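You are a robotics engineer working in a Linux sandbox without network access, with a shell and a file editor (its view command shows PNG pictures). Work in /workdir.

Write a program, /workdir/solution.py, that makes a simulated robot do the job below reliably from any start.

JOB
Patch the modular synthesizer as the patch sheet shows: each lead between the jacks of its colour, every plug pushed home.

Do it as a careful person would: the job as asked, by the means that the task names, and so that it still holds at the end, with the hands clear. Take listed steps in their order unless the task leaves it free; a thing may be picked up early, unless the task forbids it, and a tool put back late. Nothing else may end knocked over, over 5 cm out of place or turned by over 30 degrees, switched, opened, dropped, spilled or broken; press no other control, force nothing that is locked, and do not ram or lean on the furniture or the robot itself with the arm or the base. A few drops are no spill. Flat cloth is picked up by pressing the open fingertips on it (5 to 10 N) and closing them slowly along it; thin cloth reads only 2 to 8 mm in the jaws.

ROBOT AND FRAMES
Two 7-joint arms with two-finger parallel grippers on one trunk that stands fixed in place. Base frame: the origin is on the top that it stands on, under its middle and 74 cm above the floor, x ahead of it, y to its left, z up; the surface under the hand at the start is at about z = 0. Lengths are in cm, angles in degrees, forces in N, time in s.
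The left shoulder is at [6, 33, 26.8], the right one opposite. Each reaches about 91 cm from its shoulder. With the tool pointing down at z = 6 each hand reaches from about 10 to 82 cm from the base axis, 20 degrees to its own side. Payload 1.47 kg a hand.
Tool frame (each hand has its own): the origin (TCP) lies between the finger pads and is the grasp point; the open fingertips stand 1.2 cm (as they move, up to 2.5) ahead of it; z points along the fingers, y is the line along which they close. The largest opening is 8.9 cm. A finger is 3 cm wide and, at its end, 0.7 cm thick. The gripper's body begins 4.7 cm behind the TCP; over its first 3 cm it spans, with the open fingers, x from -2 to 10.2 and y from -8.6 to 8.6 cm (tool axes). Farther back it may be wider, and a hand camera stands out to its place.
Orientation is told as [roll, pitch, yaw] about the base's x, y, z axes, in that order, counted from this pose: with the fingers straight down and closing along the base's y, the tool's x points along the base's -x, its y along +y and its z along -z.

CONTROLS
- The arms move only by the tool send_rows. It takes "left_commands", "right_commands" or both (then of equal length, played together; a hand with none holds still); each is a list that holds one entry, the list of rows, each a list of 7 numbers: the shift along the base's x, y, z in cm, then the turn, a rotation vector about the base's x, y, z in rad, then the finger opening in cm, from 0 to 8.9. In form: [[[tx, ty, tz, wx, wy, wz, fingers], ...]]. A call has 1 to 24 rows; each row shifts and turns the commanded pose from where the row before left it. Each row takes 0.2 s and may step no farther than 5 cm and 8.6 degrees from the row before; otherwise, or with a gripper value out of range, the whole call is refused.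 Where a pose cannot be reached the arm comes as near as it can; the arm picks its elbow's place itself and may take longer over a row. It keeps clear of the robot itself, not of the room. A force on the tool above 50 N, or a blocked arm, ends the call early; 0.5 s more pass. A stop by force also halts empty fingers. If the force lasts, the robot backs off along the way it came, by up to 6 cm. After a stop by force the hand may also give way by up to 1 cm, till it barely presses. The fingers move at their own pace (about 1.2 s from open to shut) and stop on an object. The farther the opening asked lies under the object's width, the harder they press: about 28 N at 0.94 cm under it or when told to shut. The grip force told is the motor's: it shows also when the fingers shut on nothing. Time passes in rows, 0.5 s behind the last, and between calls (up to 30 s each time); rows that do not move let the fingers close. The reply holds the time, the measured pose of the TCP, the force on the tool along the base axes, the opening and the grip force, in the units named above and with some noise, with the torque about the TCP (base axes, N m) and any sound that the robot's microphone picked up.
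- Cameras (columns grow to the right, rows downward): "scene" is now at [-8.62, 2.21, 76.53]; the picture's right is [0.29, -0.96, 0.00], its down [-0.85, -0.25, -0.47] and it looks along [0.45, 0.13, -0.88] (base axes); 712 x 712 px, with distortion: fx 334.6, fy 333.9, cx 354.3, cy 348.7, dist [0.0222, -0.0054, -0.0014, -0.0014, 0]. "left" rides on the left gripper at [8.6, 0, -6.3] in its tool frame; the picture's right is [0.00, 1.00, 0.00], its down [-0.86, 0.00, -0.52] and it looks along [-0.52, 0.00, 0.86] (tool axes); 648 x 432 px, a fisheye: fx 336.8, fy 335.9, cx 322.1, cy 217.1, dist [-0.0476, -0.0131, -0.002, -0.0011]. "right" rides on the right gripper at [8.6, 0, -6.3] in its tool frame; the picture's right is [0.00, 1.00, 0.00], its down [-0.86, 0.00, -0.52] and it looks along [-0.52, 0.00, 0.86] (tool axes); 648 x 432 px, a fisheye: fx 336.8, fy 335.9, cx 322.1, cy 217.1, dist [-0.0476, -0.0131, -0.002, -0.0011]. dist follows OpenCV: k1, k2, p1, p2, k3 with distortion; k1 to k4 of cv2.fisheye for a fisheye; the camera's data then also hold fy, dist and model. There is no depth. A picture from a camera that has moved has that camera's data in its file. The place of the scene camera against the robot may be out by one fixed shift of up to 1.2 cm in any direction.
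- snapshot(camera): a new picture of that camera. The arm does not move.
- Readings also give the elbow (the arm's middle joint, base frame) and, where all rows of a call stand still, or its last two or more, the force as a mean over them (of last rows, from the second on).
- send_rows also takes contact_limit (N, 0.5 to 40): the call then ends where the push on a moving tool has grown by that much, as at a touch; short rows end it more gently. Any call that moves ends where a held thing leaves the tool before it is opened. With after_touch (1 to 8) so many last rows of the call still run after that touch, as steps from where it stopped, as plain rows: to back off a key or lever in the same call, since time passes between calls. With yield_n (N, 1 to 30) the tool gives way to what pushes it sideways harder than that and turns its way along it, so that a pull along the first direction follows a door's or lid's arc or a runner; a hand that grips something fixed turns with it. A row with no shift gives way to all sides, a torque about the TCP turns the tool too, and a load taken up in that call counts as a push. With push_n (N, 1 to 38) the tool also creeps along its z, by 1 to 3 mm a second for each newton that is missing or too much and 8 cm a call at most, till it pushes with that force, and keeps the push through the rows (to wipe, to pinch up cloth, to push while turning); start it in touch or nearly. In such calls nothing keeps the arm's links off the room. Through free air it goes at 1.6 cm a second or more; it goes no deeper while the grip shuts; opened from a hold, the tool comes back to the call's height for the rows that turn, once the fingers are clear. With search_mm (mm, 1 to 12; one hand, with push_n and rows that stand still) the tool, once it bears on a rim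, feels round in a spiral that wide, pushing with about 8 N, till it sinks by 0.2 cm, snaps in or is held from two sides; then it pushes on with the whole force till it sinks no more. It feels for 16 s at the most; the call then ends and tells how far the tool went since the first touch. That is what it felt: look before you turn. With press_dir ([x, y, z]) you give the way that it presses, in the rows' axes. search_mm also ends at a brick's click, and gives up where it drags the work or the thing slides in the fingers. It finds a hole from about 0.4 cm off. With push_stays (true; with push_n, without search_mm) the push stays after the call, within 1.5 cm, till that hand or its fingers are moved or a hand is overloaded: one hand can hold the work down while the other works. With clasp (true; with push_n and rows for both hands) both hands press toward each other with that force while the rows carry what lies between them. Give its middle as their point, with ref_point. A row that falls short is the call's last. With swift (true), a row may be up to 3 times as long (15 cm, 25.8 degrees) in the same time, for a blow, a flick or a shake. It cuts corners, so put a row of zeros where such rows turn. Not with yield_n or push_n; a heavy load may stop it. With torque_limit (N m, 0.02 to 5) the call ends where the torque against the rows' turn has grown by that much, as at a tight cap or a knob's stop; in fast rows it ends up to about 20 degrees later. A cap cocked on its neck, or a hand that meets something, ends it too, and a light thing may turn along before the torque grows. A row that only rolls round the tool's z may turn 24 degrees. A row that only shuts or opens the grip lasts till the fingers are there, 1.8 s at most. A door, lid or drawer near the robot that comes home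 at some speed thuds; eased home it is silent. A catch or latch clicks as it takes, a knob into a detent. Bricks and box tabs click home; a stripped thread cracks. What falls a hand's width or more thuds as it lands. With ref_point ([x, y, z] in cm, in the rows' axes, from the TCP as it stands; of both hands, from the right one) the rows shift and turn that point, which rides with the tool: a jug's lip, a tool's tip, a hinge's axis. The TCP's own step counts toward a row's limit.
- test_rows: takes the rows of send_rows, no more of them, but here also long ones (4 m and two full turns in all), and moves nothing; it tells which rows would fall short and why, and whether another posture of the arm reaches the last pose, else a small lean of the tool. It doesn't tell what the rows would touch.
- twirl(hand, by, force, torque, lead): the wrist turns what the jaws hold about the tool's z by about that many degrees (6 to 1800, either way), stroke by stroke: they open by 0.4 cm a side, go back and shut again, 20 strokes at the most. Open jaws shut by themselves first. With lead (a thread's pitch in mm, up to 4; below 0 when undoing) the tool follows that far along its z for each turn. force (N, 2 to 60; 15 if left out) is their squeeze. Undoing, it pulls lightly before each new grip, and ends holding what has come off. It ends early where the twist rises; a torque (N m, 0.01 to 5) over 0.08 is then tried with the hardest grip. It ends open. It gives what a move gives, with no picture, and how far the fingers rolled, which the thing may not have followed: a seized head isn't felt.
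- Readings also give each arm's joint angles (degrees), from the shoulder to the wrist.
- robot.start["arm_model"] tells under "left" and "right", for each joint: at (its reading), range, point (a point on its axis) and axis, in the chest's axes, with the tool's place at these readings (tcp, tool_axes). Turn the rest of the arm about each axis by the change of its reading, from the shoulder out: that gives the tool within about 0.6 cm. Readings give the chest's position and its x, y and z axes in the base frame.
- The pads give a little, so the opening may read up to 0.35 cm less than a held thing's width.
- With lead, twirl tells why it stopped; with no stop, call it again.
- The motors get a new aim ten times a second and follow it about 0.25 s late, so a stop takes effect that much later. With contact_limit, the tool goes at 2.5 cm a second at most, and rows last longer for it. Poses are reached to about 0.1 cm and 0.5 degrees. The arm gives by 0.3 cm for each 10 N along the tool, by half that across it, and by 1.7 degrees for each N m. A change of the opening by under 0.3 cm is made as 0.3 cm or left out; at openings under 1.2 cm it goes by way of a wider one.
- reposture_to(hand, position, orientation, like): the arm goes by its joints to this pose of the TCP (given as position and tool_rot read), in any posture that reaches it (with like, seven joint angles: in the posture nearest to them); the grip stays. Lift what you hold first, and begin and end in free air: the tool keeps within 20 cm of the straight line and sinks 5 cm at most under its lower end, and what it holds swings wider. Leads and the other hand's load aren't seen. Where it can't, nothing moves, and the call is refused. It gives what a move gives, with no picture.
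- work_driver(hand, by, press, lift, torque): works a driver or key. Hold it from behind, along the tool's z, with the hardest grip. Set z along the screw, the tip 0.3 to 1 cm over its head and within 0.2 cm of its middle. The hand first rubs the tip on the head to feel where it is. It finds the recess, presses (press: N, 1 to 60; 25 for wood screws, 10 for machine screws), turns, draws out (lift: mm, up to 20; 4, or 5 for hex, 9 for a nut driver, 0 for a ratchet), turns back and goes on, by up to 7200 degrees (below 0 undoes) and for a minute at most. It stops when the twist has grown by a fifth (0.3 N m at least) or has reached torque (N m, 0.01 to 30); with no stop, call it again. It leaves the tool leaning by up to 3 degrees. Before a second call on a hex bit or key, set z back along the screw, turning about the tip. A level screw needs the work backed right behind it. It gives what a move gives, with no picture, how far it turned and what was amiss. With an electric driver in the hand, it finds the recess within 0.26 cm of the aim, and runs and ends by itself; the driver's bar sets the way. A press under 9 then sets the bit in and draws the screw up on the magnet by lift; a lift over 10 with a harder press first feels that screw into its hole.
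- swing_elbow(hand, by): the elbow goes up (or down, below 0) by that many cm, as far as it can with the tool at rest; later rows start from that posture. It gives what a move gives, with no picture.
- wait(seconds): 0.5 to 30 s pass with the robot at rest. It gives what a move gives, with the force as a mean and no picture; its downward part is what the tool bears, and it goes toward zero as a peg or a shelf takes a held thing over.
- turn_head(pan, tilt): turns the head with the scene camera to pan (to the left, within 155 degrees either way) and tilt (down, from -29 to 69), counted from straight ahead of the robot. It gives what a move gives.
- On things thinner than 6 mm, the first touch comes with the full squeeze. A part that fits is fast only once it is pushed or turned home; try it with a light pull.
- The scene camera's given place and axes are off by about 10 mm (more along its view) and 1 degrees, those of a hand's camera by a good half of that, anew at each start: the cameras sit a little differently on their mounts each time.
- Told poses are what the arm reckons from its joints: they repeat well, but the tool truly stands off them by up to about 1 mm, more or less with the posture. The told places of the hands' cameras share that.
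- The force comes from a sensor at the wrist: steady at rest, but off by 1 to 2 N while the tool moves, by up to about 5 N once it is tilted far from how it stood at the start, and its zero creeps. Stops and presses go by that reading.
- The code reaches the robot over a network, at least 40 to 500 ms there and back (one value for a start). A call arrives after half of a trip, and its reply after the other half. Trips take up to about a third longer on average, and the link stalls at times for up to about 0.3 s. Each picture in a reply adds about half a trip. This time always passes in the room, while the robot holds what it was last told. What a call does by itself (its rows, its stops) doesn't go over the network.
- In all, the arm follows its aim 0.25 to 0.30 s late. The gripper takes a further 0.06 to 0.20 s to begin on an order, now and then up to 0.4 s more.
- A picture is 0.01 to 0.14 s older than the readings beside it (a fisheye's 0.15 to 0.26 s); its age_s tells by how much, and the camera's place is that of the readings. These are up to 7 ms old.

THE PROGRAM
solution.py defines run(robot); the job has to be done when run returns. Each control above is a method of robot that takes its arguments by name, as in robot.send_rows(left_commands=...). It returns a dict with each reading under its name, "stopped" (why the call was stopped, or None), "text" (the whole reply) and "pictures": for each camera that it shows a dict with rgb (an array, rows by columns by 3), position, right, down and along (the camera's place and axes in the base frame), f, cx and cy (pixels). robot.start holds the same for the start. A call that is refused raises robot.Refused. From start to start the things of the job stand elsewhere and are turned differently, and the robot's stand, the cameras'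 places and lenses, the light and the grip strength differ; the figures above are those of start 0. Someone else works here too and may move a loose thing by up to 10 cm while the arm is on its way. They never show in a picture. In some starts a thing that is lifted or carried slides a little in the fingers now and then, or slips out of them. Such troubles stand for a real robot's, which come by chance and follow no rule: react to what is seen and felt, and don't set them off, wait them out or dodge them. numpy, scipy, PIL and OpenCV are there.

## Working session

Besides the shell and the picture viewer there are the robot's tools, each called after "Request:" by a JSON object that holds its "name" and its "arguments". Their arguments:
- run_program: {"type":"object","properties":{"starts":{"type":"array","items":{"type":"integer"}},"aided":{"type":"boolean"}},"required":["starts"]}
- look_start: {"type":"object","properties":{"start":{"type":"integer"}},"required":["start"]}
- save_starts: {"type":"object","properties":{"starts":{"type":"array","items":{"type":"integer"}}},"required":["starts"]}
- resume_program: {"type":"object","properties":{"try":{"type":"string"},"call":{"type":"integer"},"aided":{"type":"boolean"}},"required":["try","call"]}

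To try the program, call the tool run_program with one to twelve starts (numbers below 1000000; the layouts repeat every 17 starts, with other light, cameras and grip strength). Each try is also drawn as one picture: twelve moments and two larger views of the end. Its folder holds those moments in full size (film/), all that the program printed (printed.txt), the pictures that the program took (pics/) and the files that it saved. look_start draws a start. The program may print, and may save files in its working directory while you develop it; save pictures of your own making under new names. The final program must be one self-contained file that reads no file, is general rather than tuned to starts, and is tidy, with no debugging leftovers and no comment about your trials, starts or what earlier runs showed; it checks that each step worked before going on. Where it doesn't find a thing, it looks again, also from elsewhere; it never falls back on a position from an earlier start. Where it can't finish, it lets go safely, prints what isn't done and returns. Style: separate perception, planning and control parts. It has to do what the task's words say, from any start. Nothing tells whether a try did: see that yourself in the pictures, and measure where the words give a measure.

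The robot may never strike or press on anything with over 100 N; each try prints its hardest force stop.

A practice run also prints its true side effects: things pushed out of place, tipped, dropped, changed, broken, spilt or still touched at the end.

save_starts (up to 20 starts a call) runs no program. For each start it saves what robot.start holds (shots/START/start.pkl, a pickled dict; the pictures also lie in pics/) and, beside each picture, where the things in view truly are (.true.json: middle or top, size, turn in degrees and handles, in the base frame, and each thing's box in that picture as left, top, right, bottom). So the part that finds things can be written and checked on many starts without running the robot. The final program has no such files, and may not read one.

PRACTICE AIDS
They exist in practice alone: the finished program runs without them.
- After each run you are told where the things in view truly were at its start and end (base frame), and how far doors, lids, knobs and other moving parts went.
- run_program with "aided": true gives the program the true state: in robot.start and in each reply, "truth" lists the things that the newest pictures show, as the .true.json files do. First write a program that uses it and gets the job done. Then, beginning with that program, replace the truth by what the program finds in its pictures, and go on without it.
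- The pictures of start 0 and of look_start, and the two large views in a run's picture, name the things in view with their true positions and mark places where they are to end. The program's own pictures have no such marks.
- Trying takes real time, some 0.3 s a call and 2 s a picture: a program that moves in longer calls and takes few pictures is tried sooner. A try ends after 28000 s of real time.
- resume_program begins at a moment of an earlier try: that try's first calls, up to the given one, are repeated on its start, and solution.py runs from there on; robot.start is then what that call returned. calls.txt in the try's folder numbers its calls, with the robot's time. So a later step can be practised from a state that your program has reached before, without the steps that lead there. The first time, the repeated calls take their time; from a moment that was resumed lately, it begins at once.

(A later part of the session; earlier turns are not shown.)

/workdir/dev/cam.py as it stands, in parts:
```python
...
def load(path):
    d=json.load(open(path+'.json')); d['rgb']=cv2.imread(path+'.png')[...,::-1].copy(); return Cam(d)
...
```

```bash
cd /workdir; cat > dev/moved.py <<'EOF'
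import sys,pickle,numpy as np
for run in sys.argv[1:]:
    log=pickle.load(open(run+'/log.pkl','rb')); first={}; out=[]
    for i,(n,kw,d) in enumerate(log):
        if n not in('snapshot','start'): continue
        for t in d.get('truth') or []:
            nm=t['name']; c=np.array(t['centre'])
            if nm.endswith('plug') or (nm.endswith('lead') and c[2]>1.0): continue
            if nm in first and np.linalg.norm(c-first[nm])>0.5: out.append((i,nm,(c-first[nm]).round(1).tolist())); first[nm]=c
            first.setdefault(nm,c)
    print(run,out)
EOF
python dev/moved.py runs/01[3-6]_* runs/024_*; cat dev/grips.py; python dev/grips.py runs/024_* | cut -c1-260
```

```text
runs/013_start0 []
runs/013_start1 []
runs/013_start14 []
runs/013_start2 []
runs/013_start4 []
runs/013_start5 []
runs/014_start3 []
runs/014_start5 []
runs/015_start2 []
runs/015_start4 []
runs/015_start7 []
runs/015_start9 []
runs/016_start18 [(312, 'blue patch lead', [-0.4, -0.8, 0.0])]
runs/016_start2 [(278, 'modular synthesizer', [-0.2, -0.9, 0.0])]
runs/016_start27 [(392, 'modular synthesizer', [-0.8, -0.9, 0.0])]
runs/016_start30 []
runs/016_start40 []
runs/016_start50 []
runs/024_start52 []
runs/024_start55 []
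runs/024_start59 []
runs/024_start61 []
runs/024_start63 []
runs/024_start64 []
"""truth plug pose in the tool frame at each snapshot vs the program's estimate"""
import sys,pickle,numpy as np
sys.path.insert(0,'/workdir/dev'); from data import frame
np.set_printoptions(precision=2,suppress=True,linewidth=250,sign=' ')
for run in sys.argv[1:]:
    log=pickle.load(open(run+'/log.pkl','rb')); notes=pickle.load(open(run+'/notes.pkl','rb')); now=log[0][2]; print(run); last={}
    for i,(n,kw,d) in enumerate(log):
        if 'left_position' in d: now=d
        if n!='snapshot': continue
        for h in('left','right'):
            if not 0.2<now[h+'_gripper_width']<1.5: continue
            p,R=frame(now,h); T=[t for t in d.get('truth') or [] if t['name'].endswith('plug') and np.linalg.norm(np.array(t['centre'])-p)<6]
            if not T: continue
            t=min(T,key=lambda t:np.linalg.norm(np.array(t['centre'])-p)); c=(np.array(t['centre'])-p)@R
            ns=sorted([x for x in notes if x.get('n1',1e9)<=i and 'held' in x],key=lambda x:x['n1']); held=ns[-1]['held'][h] if ns else None
            s=''
            if held:
                e=c-(held[1]-1.15*held[2]); w=held[2]; s='along %.2f toe %.2f y %.2f slant %.0f'%(e@w,e@[w[2],0,-w[0]],e[1],np.degrees(np.arctan2(w[0],w[2])))
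            key=(t['name'],tuple(np.round(c/0.25)))
            print(i,kw['camera'][0],h,t['name'][:-5],c,s,'| yaw',t['yaw'],'tilt',t['tilt'],'tool',now[h+'_tool_rot'],now[h+'_gripper_width'])
runs/024_start52
35 r right purple [-0.62  0.05  3.02] along 0.02 toe 0.02 y 0.05 slant 30 | yaw -87.0 tilt 90 tool [-0.4, 60.1, 3.2] 1.13
40 l right purple [-0.69  0.01  3.05] along 0.09 toe -0.05 y 0.01 slant 30 | yaw 71.0 tilt 30 tool [0.0, 0.0, 159.9] 1.13
42 l right purple [-0.68  0.01  3.05] along 0.09 toe -0.04 y 0.01 slant 30 | yaw 71.0 tilt 30 tool [0.0, 0.0, 159.9] 1.13
44 l right purple [-0.69  0.02  3.05] along 0.09 toe -0.05 y 0.02 slant 30 | yaw 71.0 tilt 30 tool [0.0, 0.0, 159.9] 1.13
48 r left purple [-0.07  0.06  2.88] along 0.02 toe -0.09 y 0.06 slant 33 | yaw -161.0 tilt 3 tool [0.1, -33.2, -150.2] 1.13
48 r right purple [-0.69 -0.05  2.99] along 0.02 toe -0.02 y -0.05 slant 30 | yaw 76.0 tilt 1 tool [-0.2, -29.9, 165.0] 1.13
65 l left purple [-0.04  0.03  2.93] along 0.10 toe -0.10 y 0.03 slant 33 | yaw -176.0 tilt 3 tool [0.1, -33.2, -164.8] 1.13
90 r right blue [-0.66  0.05  2.99] along -0.01 toe 0.05 y 0.05 slant 30 | yaw -87.0 tilt 90 tool [0.5, 60.1, 3.7] 1.13
95 l right blue [-0.71  0.01  3.01] along 0.00 toe -0.00 y 0.01 slant 30 | yaw 70.0 tilt 31 tool [0.2, 0.2, 159.7] 1.13
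97 l right blue [-0.71  0.02  3.01] along 0.00 toe -0.00 y 0.02 slant 30 | yaw 70.0 tilt 31 tool [0.2, 0.3, 159.7] 1.13
99 l right blue [-0.72  0.02  3.01] along -0.00 toe -0.01 y 0.02 slant 30 | yaw 70.0 tilt 31 tool [0.2, 0.2, 159.7] 1.13
103 r left blue [ 0.06  0.06  2.89] along 0.09 toe -0.08 y 0.06 slant 33 | yaw -157.0 tilt 2 tool [0.0, -33.2, -149.9] 1.13
103 r right blue [-0.77  0.08  3.08] along 0.07 toe -0.09 y 0.08 slant 30 | yaw 75.0 tilt 0 tool [-0.2, -30.0, 165.1] 1.13
119 l left blue [ 0.06 -0.02  2.87] along 0.06 toe -0.07 y -0.02 slant 33 | yaw -172.0 tilt 2 tool [0.2, -33.0, -165.1] 1.13
146 l left yellow [-0.63 -0.05  3.05] along -0.02 toe 0.01 y -0.05 slant 30 | yaw -87.0 tilt 90 tool [0.7, 60.0, 3.5] 1.13
151 r left yellow [-0.62  0.06  3.03] along 0.03 toe 0.03 y 0.06 slant 30 | yaw 74.0 tilt 33 tool [0.2, -0.1, 160.1] 1.13
153 r left yellow [-0.63  0.07  3.03] along 0.03 toe 0.02 y 0.07 slant 30 | yaw 74.0 tilt 33 tool [0.2, -0.1, 160.1] 1.13
155 r left yellow [-0.62  0.05  3.03] along 0.03 toe 0.02 y 0.05 slant 30 | yaw 74.0 tilt 33 tool [0.2, -0.1, 160.1] 1.13
157 r left yellow [-0.63  0.07  3.03] along 0.03 toe 0.02 y 0.07 slant 30 | yaw 74.0 tilt 33 tool [0.2, -0.1, 160.1] 1.13
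161 r left yellow [-0.55  0.01  3.03] along 0.07 toe 0.09 y 0.01 slant 30 | yaw 124.0 tilt 4 tool [0.1, -30.1, -150.1] 1.13
161 r right yellow [-0.01  0.03  2.71] along 0.02 toe 0.03 y 0.03 slant 33 | yaw -95.0 tilt 2 tool [-0.2, -32.6, 165.0] 1.13
177 l left yellow [-0.55 -0.01  2.99] along -0.02 toe 0.11 y -0.01 slant 30 | yaw 110.0 tilt 4 tool [-0.2, -30.0, -165.1] 1.13
208 l left red [-0.62 -0.05  3.01] along 0.01 toe 0.00 y -0.05 slant 30 | yaw -88.0 tilt 90 tool [-0.2, 60.2, 2.8] 1.13
213 r left red [-0.65  0.02  2.96] along 0.05 toe 0.01 y 0.02 slant 30 | yaw 71.0 tilt 30 tool [0.1, 0.0, 159.9] 1.13
215 r left red [-0.65  0.03  2.96] along 0.05 toe 0.01 y 0.03 slant 30 | yaw 71.0 tilt 30 tool [0.1, 0.0, 159.9] 1.13
217 r left red [-0.65  0.01  2.97] along 0.06 toe 0.01 y 0.01 slant 30 | yaw 71.0 tilt 30 tool [0.1, 0.0, 159.9] 1.13
219 r left red [-0.65  0.02  2.96] along 0.05 toe 0.01 y 0.02 slant 30 | yaw 71.0 tilt 30 tool [0.1, 0.0, 159.9] 1.13
223 r left red [-0.67  0.06  2.99] along 0.07 toe -0.02 y 0.06 slant 30 | yaw 121.0 tilt 1 tool [0.0, -29.9, -149.9] 1.13
223 r right red [-0.01  0.01  2.89] along 0.06 toe -0.03 y 0.01 slant 35 | yaw -32.0 tilt 1 tool [0.0, -34.7, 164.9] 1.13
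240 l left red [-0.65  0.05  2.95] along 0.01 toe 0.01 y 0.05 slant 30 | yaw 106.0 tilt 1 tool [-0.1, -29.6, -164.9] 1.13
264 r right green [-0.54  0.02  3.13] along 0.10 toe 0.03 y 0.02 slant 30 | yaw -87.0 tilt 90 tool [-0.1, 60.1, 3.5] 1.13
269 l right green [-0.6  -0.05  3.08] along 0.09 toe -0.00 y -0.05 slant 30 | yaw 71.0 tilt 30 tool [0.0, 0.0, 159.9] 1.13
271 l right green [-0.69 -0.01  3.08] along 0.05 toe -0.07 y -0.01 slant 30 | yaw 71.0 tilt 30 tool [0.0, 0.0, 159.9] 1.13
273 l right green [-0.62 -0.05  3.08] along 0.08 toe -0.01 y -0.05 slant 30 | yaw 71.0 tilt 30 tool [0.0, 0.0, 159.9] 1.13
277 r left green [ 0.04  0.01  2.78] along 0.06 toe -0.01 y 0.01 slant 33 | yaw -95.0 tilt 2 tool [0.3, -33.2, -149.8] 1.13
277 r right green [-0.68  0.    3.13] along 0.11 toe -0.09 y 0.00 slant 30 | yaw 76.0 tilt 1 tool [-0.2, -29.6, 164.8] 1.13
294 l left green [ 0.08 -0.02  2.71] along 0.02 toe 0.07 y -0.02 slant 33 | yaw -110.0 tilt 1 tool [-0.1, -33.3, -164.7] 1.13
runs/024_start55
34 r right purple [-0.59 -0.02  3.03] along -0.01 toe 0.05 y -0.02 slant 30 | yaw -88.0 tilt 90 tool [-0.6, 59.9, 1.0] 1.11
39 l right purple [-0.6   0.06  2.96] along -0.04 toe 0.07 y 0.06 slant 30 | yaw 71.0 tilt 33 tool [0.4, 0.1, 159.8] 1.11
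41 l right purple [-0.59  0.06  2.95] along -0.04 toe 0.09 y 0.06 slant 30 | yaw 71.0 tilt 33 tool [0.4, 0.1, 159.8] 1.11
43 l right purple [-0.6   0.06  2.96] along -0.04 toe 0.07 y 0.06 slant 30 | yaw 71.0 tilt 33 tool [0.4, 0.1, 159.8] 1.11
48 r left purple [ 0.02  0.06  2.72] along 0.00 toe -0.01 y 0.06 slant 33 | yaw -162.0 tilt 1 tool [-0.2, -33.1, -150.0] 1.11
48 r right purple [-0.62  0.03  2.92] along -0.04 toe 0.08 y 0.03 slant 30 | yaw 77.0 tilt 3 tool [-0.4, -30.2, 165.1] 1.11
65 l left purple [ 0.07 -0.    2.77] along 0.05 toe 0.00 y -0.00 slant 33 | yaw -177.0 tilt 1 tool [0.1, -33.1, -165.0] 1.11
87 r right blue [-0.61  0.01  2.92] along -0.08 toe 0.05 y 0.01 slant 30 | yaw -88.0 tilt 90 tool [0.0, 59.6, 2.3] 1.11
92 l right blue [-0.6   0.02  3.07] along 0.07 toe -0.02 y 0.02 slant 30 | yaw 70.0 tilt 31 tool [-0.2, 0.3, 160.0] 1.11
94 l right blue [-0.59  0.02  3.07] along 0.08 toe -0.01 y 0.02 slant 30 | yaw 70.0 tilt 31 tool [-0.2, 0.3, 160.1] 1.11
96 l right blue [-0.61  0.01  3.07] along 0.06 toe -0.03 y 0.01 slant 30 | yaw 70.0 tilt 31 tool [-0.2, 0.3, 160.0] 1.11
100 r left blue [ 0.13 -0.02  2.83] along 0.00 toe -0.00 y -0.02 slant 35 | yaw -160.0 tilt 2 tool [0.2, -35.4, -149.9] 1.11
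100 r right blue [-0.6   0.04  3.05] along 0.10 toe -0.01 y 0.04 slant 30 | yaw 75.0 tilt 1 tool [-0.2, -30.6, 165.0] 1.11
117 l left blue [ 0.17  0.    2.88] along 0.09 toe 0.00 y 0.00 slant 35 | yaw -175.0 tilt 2 tool [0.3, -35.3, -165.1] 1.11
144 l left yellow [-0.6   0.04  3.02] along -0.02 toe 0.02 y 0.04 slant 30 | yaw -90.0 tilt 90 tool [-0.3, 60.1, -0.2] 1.11
149 r left yellow [-0.62  0.06  3.08] along 0.04 toe -0.02 y 0.06 slant 30 | yaw 71.0 tilt 33 tool [0.0, -0.2, 160.1] 1.11
153 r left yellow [-0.61 -0.05  3.05] along 0.02 toe -0.01 y -0.05 slant 30 | yaw 121.0 tilt 33 tool [0.0, -0.1, -150.1] 1.11
155 r left yellow [-0.61 -0.04  3.05] along 0.02 toe 0.00 y -0.04 slant 30 | yaw 121.0 tilt 33 tool [0.0, -0.1, -150.1] 1.11
157 r left yellow [-0.58 -0.04  3.05] along 0.03 toe 0.02 y -0.04 slant 30 | yaw 121.0 tilt 33 tool [0.0, -0.1, -150.1] 1.11
161 r left yellow [-0.6  -0.02  3.07] along 0.04 toe 0.00 y -0.02 slant 30 | yaw 122.0 tilt 4 tool [0.0, -29.9, -149.8] 1.11
161 r right yellow [-0.01 -0.02  2.61] along -0.08 toe 0.04 y -0.02 slant 33 | yaw -44.0 tilt 1 tool [0.0, -33.2, 165.1] 1.11
181 l left yellow [-0.57  0.03  3.04] along 0.01 toe 0.04 y 0.03 slant 30 | yaw 107.0 tilt 4 tool [0.1, -29.9, -165.0] 1.11
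205 l left red [-0.62  0.05  3.  ] along -0.03 toe 0.02 y 0.05 slant 30 | yaw -90.0 tilt 90 tool [-0.4, 59.9, 0.2] 1.11
210 r left red [-0.62  0.04  3.04] along 0.03 toe -0.00 y 0.04 slant 30 | yaw 71.0 tilt 32 tool [-0.1, -0.2, 160.1] 1.11
212 r left red [-0.64  0.04  3.04] along 0.03 toe -0.02 y 0.04 slant 30 | yaw 71.0 tilt 32 tool [-0.1, -0.2, 160.1] 1.11
214 r left red [-0.63  0.03  3.04] along 0.03 toe -0.01 y 0.03 slant 30 | yaw 71.0 tilt 32 tool [-0.1, -0.2, 160.1] 1.11
219 r left red [-0.62 -0.05  3.02] along 0.02 toe 0.01 y -0.05 slant 30 | yaw 124.0 tilt 2 tool [0.0, -30.0, -150.3] 1.11
219 r right red [-0.11  0.    2.59] along -0.06 toe 0.03 y 0.00 slant 33 | yaw -17.0 tilt 3 tool [-0.2, -33.0, 165.2] 1.11
236 l left red [-0.57 -0.    3.  ] along 0.01 toe 0.07 y -0.00 slant 30 | yaw 110.0 tilt 3 tool [0.1, -29.9, -165.2] 1.11
267 r right green [-0.58  0.04  3.03] along -0.04 toe 0.06 y 0.04 slant 30 | yaw -88.0 tilt 90 tool [0.6, 60.0, 2.8] 1.11
272 l right green [-0.62  0.07  3.05] along 0.01 toe 0.01 y 0.07 slant 30 | yaw 71.0 tilt 30 tool [0.1, -0.4, 160.2] 1.11
274 l right green [-0.61  0.08  3.06] along 0.02 toe 0.02 y 0.08 slant 30 | yaw 71.0 tilt 30 tool [0.1, -0.4, 160.2] 1.11
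276 l right green [-0.62  0.07  3.06] along 0.02 toe 0.01 y 0.07 slant 30 | yaw 71.0 tilt 30 tool [0.1, -0.4, 160.2] 1.11
280 r left green [ 0.01 -0.    2.76] along 0.03 toe -0.02 y -0.00 slant 33 | yaw -83.0 tilt 1 tool [-0.1, -33.1, -150.0] 1.11
280 r right green [-0.5   0.01  3.05] along 0.11 toe 0.12 y 0.01 slant 30 | yaw 75.0 tilt 1 tool [0.2, -29.8, 164.6] 1.11
297 l left green [ 0.01  0.05  2.85] along 0.10 toe -0.08 y 0.05 slant 33 | yaw -98.0 tilt 1 tool [0.1, -33.0, -165.0] 1.11
runs/024_start59
34 r right purple [-0.65 -0.04  3.08] along 0.04 toe -0.05 y -0.04 slant 30 | yaw -90.0 tilt 90 tool [-0.2, 60.3, -0.1] 1.11
39 l right purple [-0.61 -0.02  3.07] along 0.13 toe -0.01 y -0.02 slant 30 | yaw 71.0 tilt 30 tool [0.0, 0.2, 160.1] 1.11
41 l right purple [-0.6  -0.02  3.07] along 0.13 toe 0.00 y -0.02 slant 30 | yaw 71.0 tilt 31 tool [0.1, 0.2, 160.1] 1.11
43 l right purple [-0.61 -0.02  3.07] along 0.13 toe -0.01 y -0.02 slant 30 | yaw 71.0 tilt 31 tool [0.0, 0.2, 160.1] 1.11
47 r left purple [ 0.02  0.04  2.87] along 0.09 toe -0.10 y 0.04 slant 33 | yaw -160.0 tilt 2 tool [0.1, -33.1, -150.3] 1.11
47 r right purple [-0.59 -0.05  2.97] along 0.06 toe 0.05 y -0.05 slant 30 | yaw 76.0 tilt 1 tool [0.3, -29.7, 164.8] 1.11
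64 l left purple [ 0.03  0.05  2.85] along 0.03 toe -0.09 y 0.05 slant 33 | yaw -175.0 tilt 2 tool [-0.2, -33.3, -164.8] 1.08
87 r right blue [-0.66 -0.04  3.08] along 0.00 toe -0.02 y -0.04 slant 30 | yaw -90.0 tilt 90 tool [-0.3, 60.0, -0.7] 1.11
92 l right blue [-0.59  0.01  3.01] along 0.06 toe 0.07 y 0.01 slant 30 | yaw 71.0 tilt 31 tool [0.1, 0.1, 159.8] 1.11
94 l right blue [-0.57  0.01  3.01] along 0.06 toe 0.08 y 0.01 slant 30 | yaw 71.0 tilt 31 tool [0.2, 0.1, 159.8] 1.11
96 l right blue [-0.6   0.01  3.01] along 0.05 toe 0.07 y 0.01 slant 30 | yaw 71.0 tilt 31 tool [0.1, 0.1, 159.8] 1.11
100 r left blue [-0.06  0.06  2.91] along -0.01 toe -0.14 y 0.06 slant 33 | yaw -159.0 tilt 2 tool [0.1, -32.9, -150.1] 1.11
100 r right blue [-0.57  0.01  2.99] along 0.09 toe 0.09 y 0.01 slant 30 | yaw 76.0 tilt 1 tool [-0.2, -30.1, 165.2] 1.11
118 l left blue [ 0.05  0.05  2.91] along 0.07 toe -0.06 y 0.05 slant 33 | yaw -174.0 tilt 1 tool [-0.2, -32.9, -164.9] 1.11
144 l left yellow [-0.63 -0.03  3.01] along -0.06 toe 0.02 y -0.03 slant 30 | yaw -90.0 tilt 90 tool [0.2, 59.8, 1.2] 1.11
149 r left yellow [-0.72  0.01  3.08] along 0.02 toe -0.09 y 0.01 slant 30 | yaw 71.0 tilt 30 tool [-0.1, -0.2, 160.1] 1.11
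151 r left yellow [-0.73  0.01  3.08] along 0.01 toe -0.10 y 0.01 slant 30 | yaw 71.0 tilt 30 tool [-0.1, -0.2, 160.1] 1.11
153 r left yellow [-0.73 -0.    3.08] along 0.02 toe -0.09 y -0.00 slant 30 | yaw 71.0 tilt 30 tool [-0.1, -0.2, 160.0] 1.11
157 r left yellow [-0.66  0.05  3.04] along 0.01 toe -0.02 y 0.05 slant 30 | yaw 120.0 tilt 1 tool [0.0, -30.0, -150.1] 1.11
157 r right yellow [-0.   -0.03  2.81] along 0.01 toe -0.01 y -0.03 slant 36 | yaw -97.0 tilt 2 tool [0.0, -35.6, 164.8] 1.11
173 l left yellow [-0.68 -0.02  3.06] along -0.00 toe -0.04 y -0.02 slant 30 | yaw 105.0 tilt 1 tool [0.1, -30.2, -165.3] 1.11
198 l left red [-0.63 -0.05  2.98] along -0.02 toe -0.00 y -0.05 slant 30 | yaw -90.0 tilt 90 tool [0.3, 59.9, 0.4] 1.11
203 r left red [-0.74  0.07  3.1 ] along 0.05 toe -0.15 y 0.07 slant 30 | yaw 71.0 tilt 31 tool [0.3, 0.2, 160.1] 1.11
205 r left red [-0.69 -0.04  3.08] along 0.06 toe -0.10 y -0.04 slant 30 | yaw 71.0 tilt 31 tool [0.3, 0.2, 160.1] 1.11
207 r left red [-0.65  0.04  3.09] along 0.08 toe -0.07 y 0.04 slant 30 | yaw 71.0 tilt 31 tool [0.3, 0.2, 160.1] 1.11
209 r left red [-0.69 -0.04  3.09] along 0.06 toe -0.10 y -0.04 slant 30 | yaw 71.0 tilt 31 tool [0.3, 0.2, 160.1] 1.11
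219 r left red [-0.69 -0.    3.01] along -0.01 toe -0.06 y -0.00 slant 30 | yaw 70.0 tilt 31 tool [0.1, 0.3, 159.9] 1.11
221 r left red [-0.7  -0.01  3.01] along -0.01 toe -0.07 y -0.01 slant 30 | yaw 70.0 tilt 31 tool [0.2, 0.3, 159.9] 1.11
223 r left red [-0.68 -0.02  3.01] along -0.00 toe -0.06 y -0.02 slant 30 | yaw 70.0 tilt 31 tool [0.1, 0.3, 159.9] 1.11
227 r left red [-0.67  0.02  3.09] along 0.08 toe -0.09 y 0.02 slant 30 | yaw 120.0 tilt 0 tool [-0.1, -30.3, -150.1] 1.11
227 r right red [ 0.25 -0.07  3.01] along 0.11 toe 0.05 y -0.07 slant 33 | yaw -21.0 tilt 4 tool [0.1, -32.7, 164.8] 1.11
247 l left red [-0.63  0.02  3.05] along 0.04 toe -0.04 y 0.02 slant 30 | yaw 105.0 tilt 1 tool [0.1, -30.0, -165.3] 1.11
271 r right green [-0.7  -0.03  2.99] along -0.03 toe -0.03 y -0.03 slant 30 | yaw -90.0 tilt 90 tool [-0.2, 60.1, 0.5] 1.11
276 l right green [-0.59 -0.04  3.01] along 0.09 toe 0.05 y -0.04 slant 30 | yaw 70.0 tilt 30 tool [0.1, -0.2, 159.6] 1.11
278 l right green [-0.57 -0.02  3.01] along 0.10 toe 0.07 y -0.02 slant 30 | yaw 70.0 tilt 30 tool [0.1, -0.2, 159.6] 1.11
280 l right green [-0.6  -0.04  3.01] along 0.09 toe 0.05 y -0.04 slant 30 | yaw 70.0 tilt 30 tool [0.1, -0.2, 159.6] 1.11
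284 r left green [-0.04 -0.02  2.78] along -0.01 toe -0.11 y -0.02 slant 33 | yaw -82.0 tilt 1 tool [0.0, -32.8, -149.8] 1.11
284 r right green [-0.67 -0.06  3.05] along 0.12 toe -0.03 y -0.06 slant 30 | yaw 75.0 tilt 1 tool [0.0, -29.9, 164.9] 1.11
302 l left green [ 0.03  0.03  2.77] along 0.09 toe -0.05 y 0.03 slant 33 | yaw -97.0 tilt 1 tool [-0.2, -33.0, -164.9] 1.11
runs/024_start61
34 r right purple [-0.61 -0.02  3.06] along -0.04 toe -0.00 y -0.02 slant 30 | yaw -90.0 tilt 90 tool [0.1, 59.6, 0.7] 1.12
39 l right purple [-0.52 -0.02  3.11] along 0.08 toe 0.04 y -0.02 slant 30 | yaw 71.0 tilt 31 tool [0.0, -0.1, 160.1] 1.12
41 l right purple [-0.52 -0.02  3.11] along 0.09 toe 0.05 y -0.02 slant 30 | yaw 71.0 tilt 31 tool [0.0, 0.0, 160.1] 1.12
43 l right purple [-0.52 -0.02  3.11] along 0.08 toe 0.04 y -0.02 slant 30 | yaw 71.0 tilt 31 tool [0.0, -0.1, 160.1] 1.12
47 r left purple [ 0.01  0.01  2.74] along 0.02 toe 0.06 y 0.01 slant 33 | yaw -159.0 tilt 5 tool [0.1, -33.2, -149.7] 1.08
47 r right purple [-0.55 -0.02  3.15] along 0.10 toe -0.00 y -0.02 slant 30 | yaw 76.0 tilt 1 tool [0.1, -30.1, 164.7] 1.12
64 l left purple [-0.   -0.02  2.75] along 0.02 toe 0.04 y -0.02 slant 33 | yaw -174.0 tilt 5 tool [-0.1, -32.9, -164.8] 1.08
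94 r right blue [-0.62  0.03  3.  ] along -0.08 toe -0.01 y 0.03 slant 30 | yaw -90.0 tilt 90 tool [-0.4, 60.1, 0.2] 1.12
99 l right blue [-0.59  0.02  3.1 ] along 0.10 toe -0.04 y 0.02 slant 30 | yaw 71.0 tilt 31 tool [-0.3, 0.1, 160.2] 1.12
101 l right blue [-0.61 -0.05  3.1 ] along 0.09 toe -0.06 y -0.05 slant 30 | yaw 71.0 tilt 31 tool [-0.3, 0.1, 160.2] 1.12
103 l right blue [-0.59  0.04  3.1 ] along 0.10 toe -0.04 y 0.04 slant 30 | yaw 71.0 tilt 31 tool [-0.3, 0.1, 160.2] 1.12
107 r left blue [ 0.11  0.03  2.66] along -0.08 toe 0.07 y 0.03 slant 33 | yaw -159.0 tilt 3 tool [-0.1, -32.9, -150.0] 1.12
107 r right blue [-0.59 -0.06  3.11] along 0.17 toe -0.05 y -0.06 slant 30 | yaw 75.0 tilt 1 tool [0.0, -29.9, 165.1] 1.12
125 l left blue [ 0.08 -0.02  2.67] along -0.06 toe 0.05 y -0.02 slant 33 | yaw -173.0 tilt 3 tool [-0.1, -33.2, -164.8] 1.08
149 l left yellow [-0.65  0.02  2.94] along -0.07 toe 0.03 y 0.02 slant 30 | yaw -90.0 tilt 90 tool [0.3, 60.3, 0.4] 1.12
154 r left yellow [-0.7  -0.02  2.98] along -0.04 toe -0.03 y -0.02 slant 30 | yaw 71.0 tilt 30 tool [0.2, 0.1, 160.0] 1.12
156 r left yellow [-0.7  -0.01  2.98] along -0.04 toe -0.03 y -0.01 slant 30 | yaw 71.0 tilt 30 tool [0.2, 0.1, 160.0] 1.12
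158 r left yellow [-0.69 -0.03  2.98] along -0.03 toe -0.02 y -0.03 slant 30 | yaw 71.0 tilt 30 tool [0.1, 0.1, 159.9] 1.12
162 r left yellow [-0.69  0.02  2.95] along -0.05 toe -0.01 y 0.02 slant 30 | yaw 122.0 tilt 0 tool [-0.3, -30.1, -150.0] 1.12
162 r right yellow [ 0.07 -0.02  2.74] along 0.05 toe 0.09 y -0.02 slant 33 | yaw -96.0 tilt 5 tool [-0.2, -32.8, 165.0] 1.12
186 l left yellow [-0.69  0.07  2.95] along -0.08 toe -0.01 y 0.07 slant 30 | yaw 108.0 tilt 1 tool [0.0, -29.5, -164.8] 1.12
210 l left red [-0.65  0.05  3.  ] along -0.08 toe 0.01 y 0.05 slant 30 | yaw -90.0 tilt 90 tool [0.5, 60.3, 1.1] 1.12
215 r left red [-0.68  0.01  3.02] along -0.03 toe -0.02 y 0.01 slant 30 | yaw 70.0 tilt 30 tool [0.1, 0.0, 160.0] 1.12
217 r left red [-0.69  0.02  3.02] along -0.04 toe -0.04 y 0.02 slant 30 | yaw 70.0 tilt 30 tool [0.1, 0.0, 160.1] 1.12
219 r left red [-0.68 -0.    3.02] along -0.03 toe -0.02 y -0.00 slant 30 | yaw 70.0 tilt 30 tool [0.1, 0.0, 160.0] 1.12
221 r left red [-0.68  0.03  3.01] along -0.04 toe -0.02 y 0.03 slant 30 | yaw 70.0 tilt 30 tool [0.1, 0.0, 160.1] 1.12
225 r left red [-0.69 -0.04  3.04] along -0.02 toe -0.04 y -0.04 slant 30 | yaw 120.0 tilt 1 tool [-0.3, -29.6, -149.7] 1.12
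225 r right red [ 0.05 -0.06  2.66] along 0.05 toe 0.13 y -0.06 slant 32 | yaw -34.0 tilt 5 tool [0.0, -32.5, 150.0] 1.12
271 l left red [-0.7  -0.06  3.01] along -0.07 toe -0.04 y -0.06 slant 30 | yaw 105.0 tilt 1 tool [0.3, -29.7, -165.3] 1.12
295 r right green [-0.65  0.04  2.94] along -0.06 toe 0.01 y 0.04 slant 30 | yaw -90.0 tilt 90 tool [0.5, 60.0, 0.7] 1.12
300 l right green [-0.61  0.01  2.99] along 0.08 toe 0.02 y 0.01 slant 30 | yaw 70.0 tilt 31 tool [-0.1, 0.1, 160.1] 1.12
302 l right green [-0.6   0.02  2.98] along 0.08 toe 0.03 y 0.02 slant 30 | yaw 70.0 tilt 31 tool [-0.1, 0.1, 160.1] 1.12
304 l right green [-0.62  0.01  2.99] along 0.08 toe 0.01 y 0.01 slant 30 | yaw 70.0 tilt 31 tool [-0.1, 0.1, 160.1] 1.12
308 r left green [-0.08 -0.03  2.66] along -0.07 toe -0.06 y -0.03 slant 33 | yaw -90.0 tilt 4 tool [-0.1, -32.9, -149.9] 1.12
308 r right green [-0.64 -0.01  2.99] along 0.08 toe -0.01 y -0.01 slant 30 | yaw 75.0 tilt 1 tool [-0.1, -30.1, 164.9] 1.12
327 l left green [-0.11  0.02  2.69] along 0.00 toe -0.10 y 0.02 slant 33 | yaw -105.0 tilt 4 tool [0.0, -33.0, -164.9] 1.12
runs/024_start63
34 r right purple [-0.56  0.03  3.1 ] along 0.01 toe 0.02 y 0.03 slant 30 | yaw -95.0 tilt 90 tool [-0.4, 59.8, -4.9] 1.12
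39 l right purple [-0.65 -0.02  3.03] along -0.04 toe -0.03 y -0.02 slant 30 | yaw 71.0 tilt 31 tool [-0.1, 0.1, 159.9] 1.12
41 l right purple [-0.65 -0.03  3.03] along -0.04 toe -0.02 y -0.03 slant 30 | yaw 71.0 tilt 31 tool [-0.1, 0.1, 159.9] 1.12
43 l right purple [-0.65 -0.02  3.03] along -0.04 toe -0.03 y -0.02 slant 30 | yaw 71.0 tilt 31 tool [-0.1, 0.1, 159.9] 1.12
48 r left purple [ 0.17  0.06  2.85] along 0.11 toe -0.01 y 0.06 slant 33 | yaw -160.0 tilt 1 tool [0.1, -33.1, -150.2] 1.12
48 r right purple [-0.7   0.05  3.06] along -0.02 toe -0.08 y 0.05 slant 30 | yaw 76.0 tilt 1 tool [0.2, -30.2, 164.9] 1.12
65 l left purple [ 0.19 -0.07  2.84] along 0.13 toe 0.02 y -0.07 slant 33 | yaw -175.0 tilt 1 tool [-0.1, -33.2, -164.8] 1.09
89 r right blue [-0.6   0.07  2.99] along -0.02 toe 0.04 y 0.07 slant 30 | yaw -95.0 tilt 90 tool [0.4, 59.8, -4.4] 1.12
94 l right blue [-0.68 -0.04  2.99] along -0.00 toe -0.03 y -0.04 slant 30 | yaw 71.0 tilt 30 tool [-0.3, -0.4, 160.1] 1.12
96 l right blue [-0.76  0.01  2.98] along -0.05 toe -0.10 y 0.01 slant 30 | yaw 71.0 tilt 30 tool [-0.3, -0.3, 160.2] 1.12
98 l right blue [-0.68 -0.03  2.98] along -0.00 toe -0.02 y -0.03 slant 30 | yaw 71.0 tilt 30 tool [-0.3, -0.4, 160.1] 1.12
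102 r left blue [ 0.08  0.07  2.84] along 0.10 toe 0.03 y 0.07 slant 33 | yaw -159.0 tilt 1 tool [0.0, -33.3, -150.0] 1.12
102 r right blue [-0.68 -0.01  3.01] along 0.04 toe -0.04 y -0.01 slant 30 | yaw 76.0 tilt 1 tool [0.1, -30.0, 164.9] 1.12
119 l left blue [ 0.01  0.01  2.82] along 0.05 toe -0.01 y 0.01 slant 33 | yaw -174.0 tilt 1 tool [-0.2, -33.2, -164.9] 1.09
144 l left yellow [-0.61  0.04  3.03] along 0.00 toe 0.01 y 0.04 slant 30 | yaw -90.0 tilt 90 tool [0.0, 60.0, 0.2] 1.12
149 r left yellow [-0.57  0.03  3.11] along 0.11 toe -0.00 y 0.03 slant 30 | yaw 71.0 tilt 30 tool [0.2, 0.0, 160.1] 1.12
154 r left yellow [-0.55  0.    3.09] along 0.10 toe 0.03 y 0.00 slant 30 | yaw 121.0 tilt 31 tool [-0.1, 0.2, -149.9] 1.12
156 r left yellow [-0.57  0.01  3.09] along 0.10 toe 0.01 y 0.01 slant 30 | yaw 121.0 tilt 31 tool [-0.1, 0.2, -149.9] 1.12
158 r left yellow [-0.63 -0.05  3.09] along 0.07 toe -0.04 y -0.05 slant 30 | yaw 121.0 tilt 31 tool [-0.1, 0.2, -149.9] 1.12
162 r left yellow [-0.59 -0.02  3.07] along 0.07 toe -0.00 y -0.02 slant 30 | yaw 121.0 tilt 1 tool [0.2, -29.8, -149.8] 1.12
162 r right yellow [-0.01  0.01  2.65] along -0.08 toe 0.08 y 0.01 slant 33 | yaw -44.0 tilt 1 tool [0.2, -32.9, 165.0] 1.12
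178 l left yellow [-0.62  0.    3.06] along 0.00 toe -0.02 y 0.00 slant 30 | yaw 105.0 tilt 1 tool [0.1, -30.0, -165.1] 1.12
203 l left red [-0.64 -0.03  2.99] along -0.04 toe 0.00 y -0.03 slant 30 | yaw -90.0 tilt 90 tool [-0.2, 60.2, 0.2] 1.12
208 r left red [-0.62 -0.07  3.07] along 0.12 toe -0.02 y -0.07 slant 30 | yaw 71.0 tilt 30 tool [0.3, -0.1, 160.0] 1.12
210 r left red [-0.64 -0.06  3.07] along 0.11 toe -0.04 y -0.06 slant 30 | yaw 71.0 tilt 30 tool [0.3, -0.1, 160.0] 1.12
212 r left red [-0.62 -0.07  3.07] along 0.12 toe -0.02 y -0.07 slant 30 | yaw 70.0 tilt 30 tool [0.3, -0.1, 160.0] 1.12
214 r left red [-0.63 -0.06  3.07] along 0.12 toe -0.03 y -0.06 slant 30 | yaw 70.0 tilt 30 tool [0.3, -0.1, 160.0] 1.12
218 r left red [-0.63  0.01  2.97] along 0.02 toe 0.02 y 0.01 slant 30 | yaw 120.0 tilt 1 tool [-0.3, -29.5, -149.7] 1.12
218 r right red [-0.11  0.03  2.77] along -0.06 toe -0.04 y 0.03 slant 33 | yaw -14.0 tilt 3 tool [0.2, -32.8, 164.7] 1.12
239 l left red [-0.67 -0.01  2.99] along 0.00 toe -0.02 y -0.01 slant 30 | yaw 106.0 tilt 1 tool [0.1, -29.8, -164.9] 1.12
264 r right green [-0.67 -0.    2.91] along -0.09 toe 0.04 y -0.00 slant 30 | yaw -95.0 tilt 90 tool [0.1, 60.0, -4.1] 1.12
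269 l right green [-0.75 -0.03  2.89] along -0.09 toe -0.02 y -0.03 slant 30 | yaw 71.0 tilt 31 tool [0.2, 0.1, 159.9] 1.12
271 l right green [-0.73 -0.02  2.89] along -0.08 toe -0.01 y -0.02 slant 30 | yaw 71.0 tilt 31 tool [0.2, 0.1, 159.9] 1.12
273 l right green [-0.76 -0.02  2.89] along -0.09 toe -0.03 y -0.02 slant 30 | yaw 71.0 tilt 31 tool [0.2, 0.1, 159.9] 1.12
277 r left green [ 0.1   0.    2.85] along 0.10 toe 0.01 y 0.00 slant 33 | yaw -93.0 tilt 2 tool [-0.2, -33.2, -150.0] 1.12
277 r right green [-0.68 -0.    2.99] along 0.07 toe -0.02 y -0.00 slant 30 | yaw 76.0 tilt 0 tool [-0.3, -29.9, 165.2] 1.12
295 l left green [ 0.03 -0.04  2.79] along 0.07 toe -0.01 y -0.04 slant 33 | yaw -107.0 tilt 2 tool [0.1, -33.0, -165.0] 1.12
runs/024_start64
35 r right purple [-0.54  0.01  3.08] along 0.02 toe 0.03 y 0.01 slant 30 | yaw -90.0 tilt 90 tool [-0.1, 60.0, 0.2] 1.12
40 l right purple [-0.69  0.01  3.07] along 0.05 toe -0.10 y 0.01 slant 30 | yaw 71.0 tilt 31 tool [0.0, 0.1, 159.9] 1.12
42 l right purple [-0.68  0.01  3.07] along 0.06 toe -0.09 y 0.01 slant 30 | yaw 71.0 tilt 31 tool [0.0, 0.1, 160.0] 1.12
44 l right purple [-0.7   0.01  3.07] along 0.05 toe -0.11 y 0.01 slant 30 | yaw 71.0 tilt 31 tool [0.0, 0.1, 159.9] 1.12
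48 r left purple [ 0.11  0.02  2.69] along 0.03 toe 0.06 y 0.02 slant 33 | yaw -160.0 tilt 1 tool [0.2, -33.0, -149.8] 1.12
48 r right purple [-0.64  0.02  3.04] along 0.01 toe -0.04 y 0.02 slant 30 | yaw 76.0 tilt 1 tool [0.0, -30.0, 164.9] 1.12
66 l left purple [ 0.1   0.02  2.78] along 0.05 toe 0.01 y 0.02 slant 33 | yaw -175.0 tilt 1 tool [0.2, -32.7, -165.1] 1.12
91 r right blue [-0.66  0.06  2.9 ] along -0.08 toe 0.04 y 0.06 slant 30 | yaw -90.0 tilt 90 tool [-1.0, 60.1, -0.3] 1.12
96 l right blue [-0.78  0.    3.  ] along 0.01 toe -0.12 y 0.00 slant 30 | yaw 71.0 tilt 30 tool [0.1, -0.1, 160.0] 1.12
98 l right blue [-0.77  0.01  3.01] along 0.02 toe -0.11 y 0.01 slant 30 | yaw 71.0 tilt 30 tool [0.1, -0.1, 160.0] 1.12
100 l right blue [-0.78  0.    3.01] along 0.01 toe -0.12 y 0.00 slant 30 | yaw 71.0 tilt 30 tool [0.1, -0.1, 160.0] 1.12
104 r left blue [ 0.15 -0.    2.9 ] along 0.09 toe 0.02 y -0.00 slant 35 | yaw -162.0 tilt 1 tool [0.0, -34.9, -149.8] 1.12
104 r right blue [-0.74  0.03  3.01] along 0.05 toe -0.09 y 0.03 slant 30 | yaw 76.0 tilt 1 tool [0.0, -29.9, 164.8] 1.12
120 l left blue [ 0.13 -0.02  2.81] along -0.03 toe 0.06 y -0.02 slant 35 | yaw -177.0 tilt 2 tool [0.1, -35.3, -165.1] 1.12
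147 l left yellow [-0.59  0.01  3.09] along -0.00 toe -0.00 y 0.01 slant 30 | yaw -90.0 tilt 90 tool [-0.3, 60.1, 0.5] 1.12
152 r left yellow [-0.57  0.01  3.09] along 0.03 toe 0.01 y 0.01 slant 30 | yaw 71.0 tilt 30 tool [0.1, 0.1, 160.0] 1.12
154 r left yellow [-0.58  0.01  3.09] along 0.02 toe 0.00 y 0.01 slant 30 | yaw 71.0 tilt 30 tool [0.1, 0.1, 160.0] 1.12
156 r left yellow [-0.58  0.    3.09] along 0.03 toe 0.01 y 0.00 slant 30 | yaw 71.0 tilt 30 tool [0.1, 0.1, 160.0] 1.12
160 r left yellow [-0.62  0.06  3.11] along 0.02 toe -0.03 y 0.06 slant 30 | yaw 121.0 tilt 1 tool [-0.1, -29.8, -149.8] 1.12
160 r right yellow [ 0.04 -0.04  2.82] along -0.09 toe -0.02 y -0.04 slant 39 | yaw -95.0 tilt 5 tool [0.0, -39.2, 165.0] 1.12
180 l left yellow [-0.64  0.06  3.12] along 0.02 toe -0.07 y 0.06 slant 30 | yaw 107.0 tilt 1 tool [0.0, -30.0, -165.0] 1.12
204 l left red [-0.62 -0.04  3.04] along 0.01 toe 0.00 y -0.04 slant 30 | yaw -90.0 tilt 90 tool [0.3, 59.9, 1.4] 1.12
209 r left red [-0.62 -0.04  3.08] along 0.04 toe -0.02 y -0.04 slant 30 | yaw 71.0 tilt 31 tool [0.1, 0.2, 160.2] 1.12
211 r left red [-0.62 -0.04  3.08] along 0.04 toe -0.02 y -0.04 slant 30 | yaw 71.0 tilt 31 tool [0.1, 0.1, 160.2] 1.12
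213 r left red [-0.62 -0.05  3.08] along 0.04 toe -0.02 y -0.05 slant 30 | yaw 71.0 tilt 31 tool [0.1, 0.2, 160.2] 1.12
217 r left red [-0.67  0.03  3.15] along 0.08 toe -0.09 y 0.03 slant 30 | yaw 120.0 tilt 1 tool [-0.1, -30.1, -150.4] 1.12
217 r right red [-0.03 -0.01  2.77] along -0.01 toe 0.07 y -0.01 slant 36 | yaw -32.0 tilt 1 tool [0.3, -35.4, 164.8] 1.12
239 l left red [-0.59  0.06  3.12] along 0.10 toe -0.01 y 0.06 slant 30 | yaw 106.0 tilt 1 tool [-0.1, -30.3, -165.1] 1.12
265 r right green [-0.64  0.1   2.89] along -0.05 toe 0.05 y 0.10 slant 30 | yaw -90.0 tilt 90 tool [-0.1, 59.9, 0.3] 1.12
270 l right green [-0.73 -0.05  2.99] along 0.09 toe -0.08 y -0.05 slant 30 | yaw 71.0 tilt 30 tool [-0.1, 0.0, 160.0] 1.12
272 l right green [-0.73 -0.04  2.99] along 0.10 toe -0.08 y -0.04 slant 30 | yaw 71.0 tilt 30 tool [-0.1, 0.0, 160.0] 1.12
274 l right green [-0.74 -0.04  2.99] along 0.09 toe -0.09 y -0.04 slant 30 | yaw 71.0 tilt 30 tool [-0.1, 0.0, 160.0] 1.12
278 r left green [ 0.16  0.04  2.86] along 0.06 toe 0.04 y 0.04 slant 33 | yaw -83.0 tilt 1 tool [0.3, -33.3, -150.2] 1.12
278 r right green [-0.74 -0.07  2.93] along 0.02 toe -0.07 y -0.07 slant 30 | yaw 76.0 tilt 1 tool [0.4, -30.2, 164.6] 1.12
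296 l left green [ 0.15  0.01  2.88] along 0.07 toe 0.02 y 0.01 slant 33 | yaw -98.0 tilt 1 tool [0.1, -33.4, -165.3] 1.12
```

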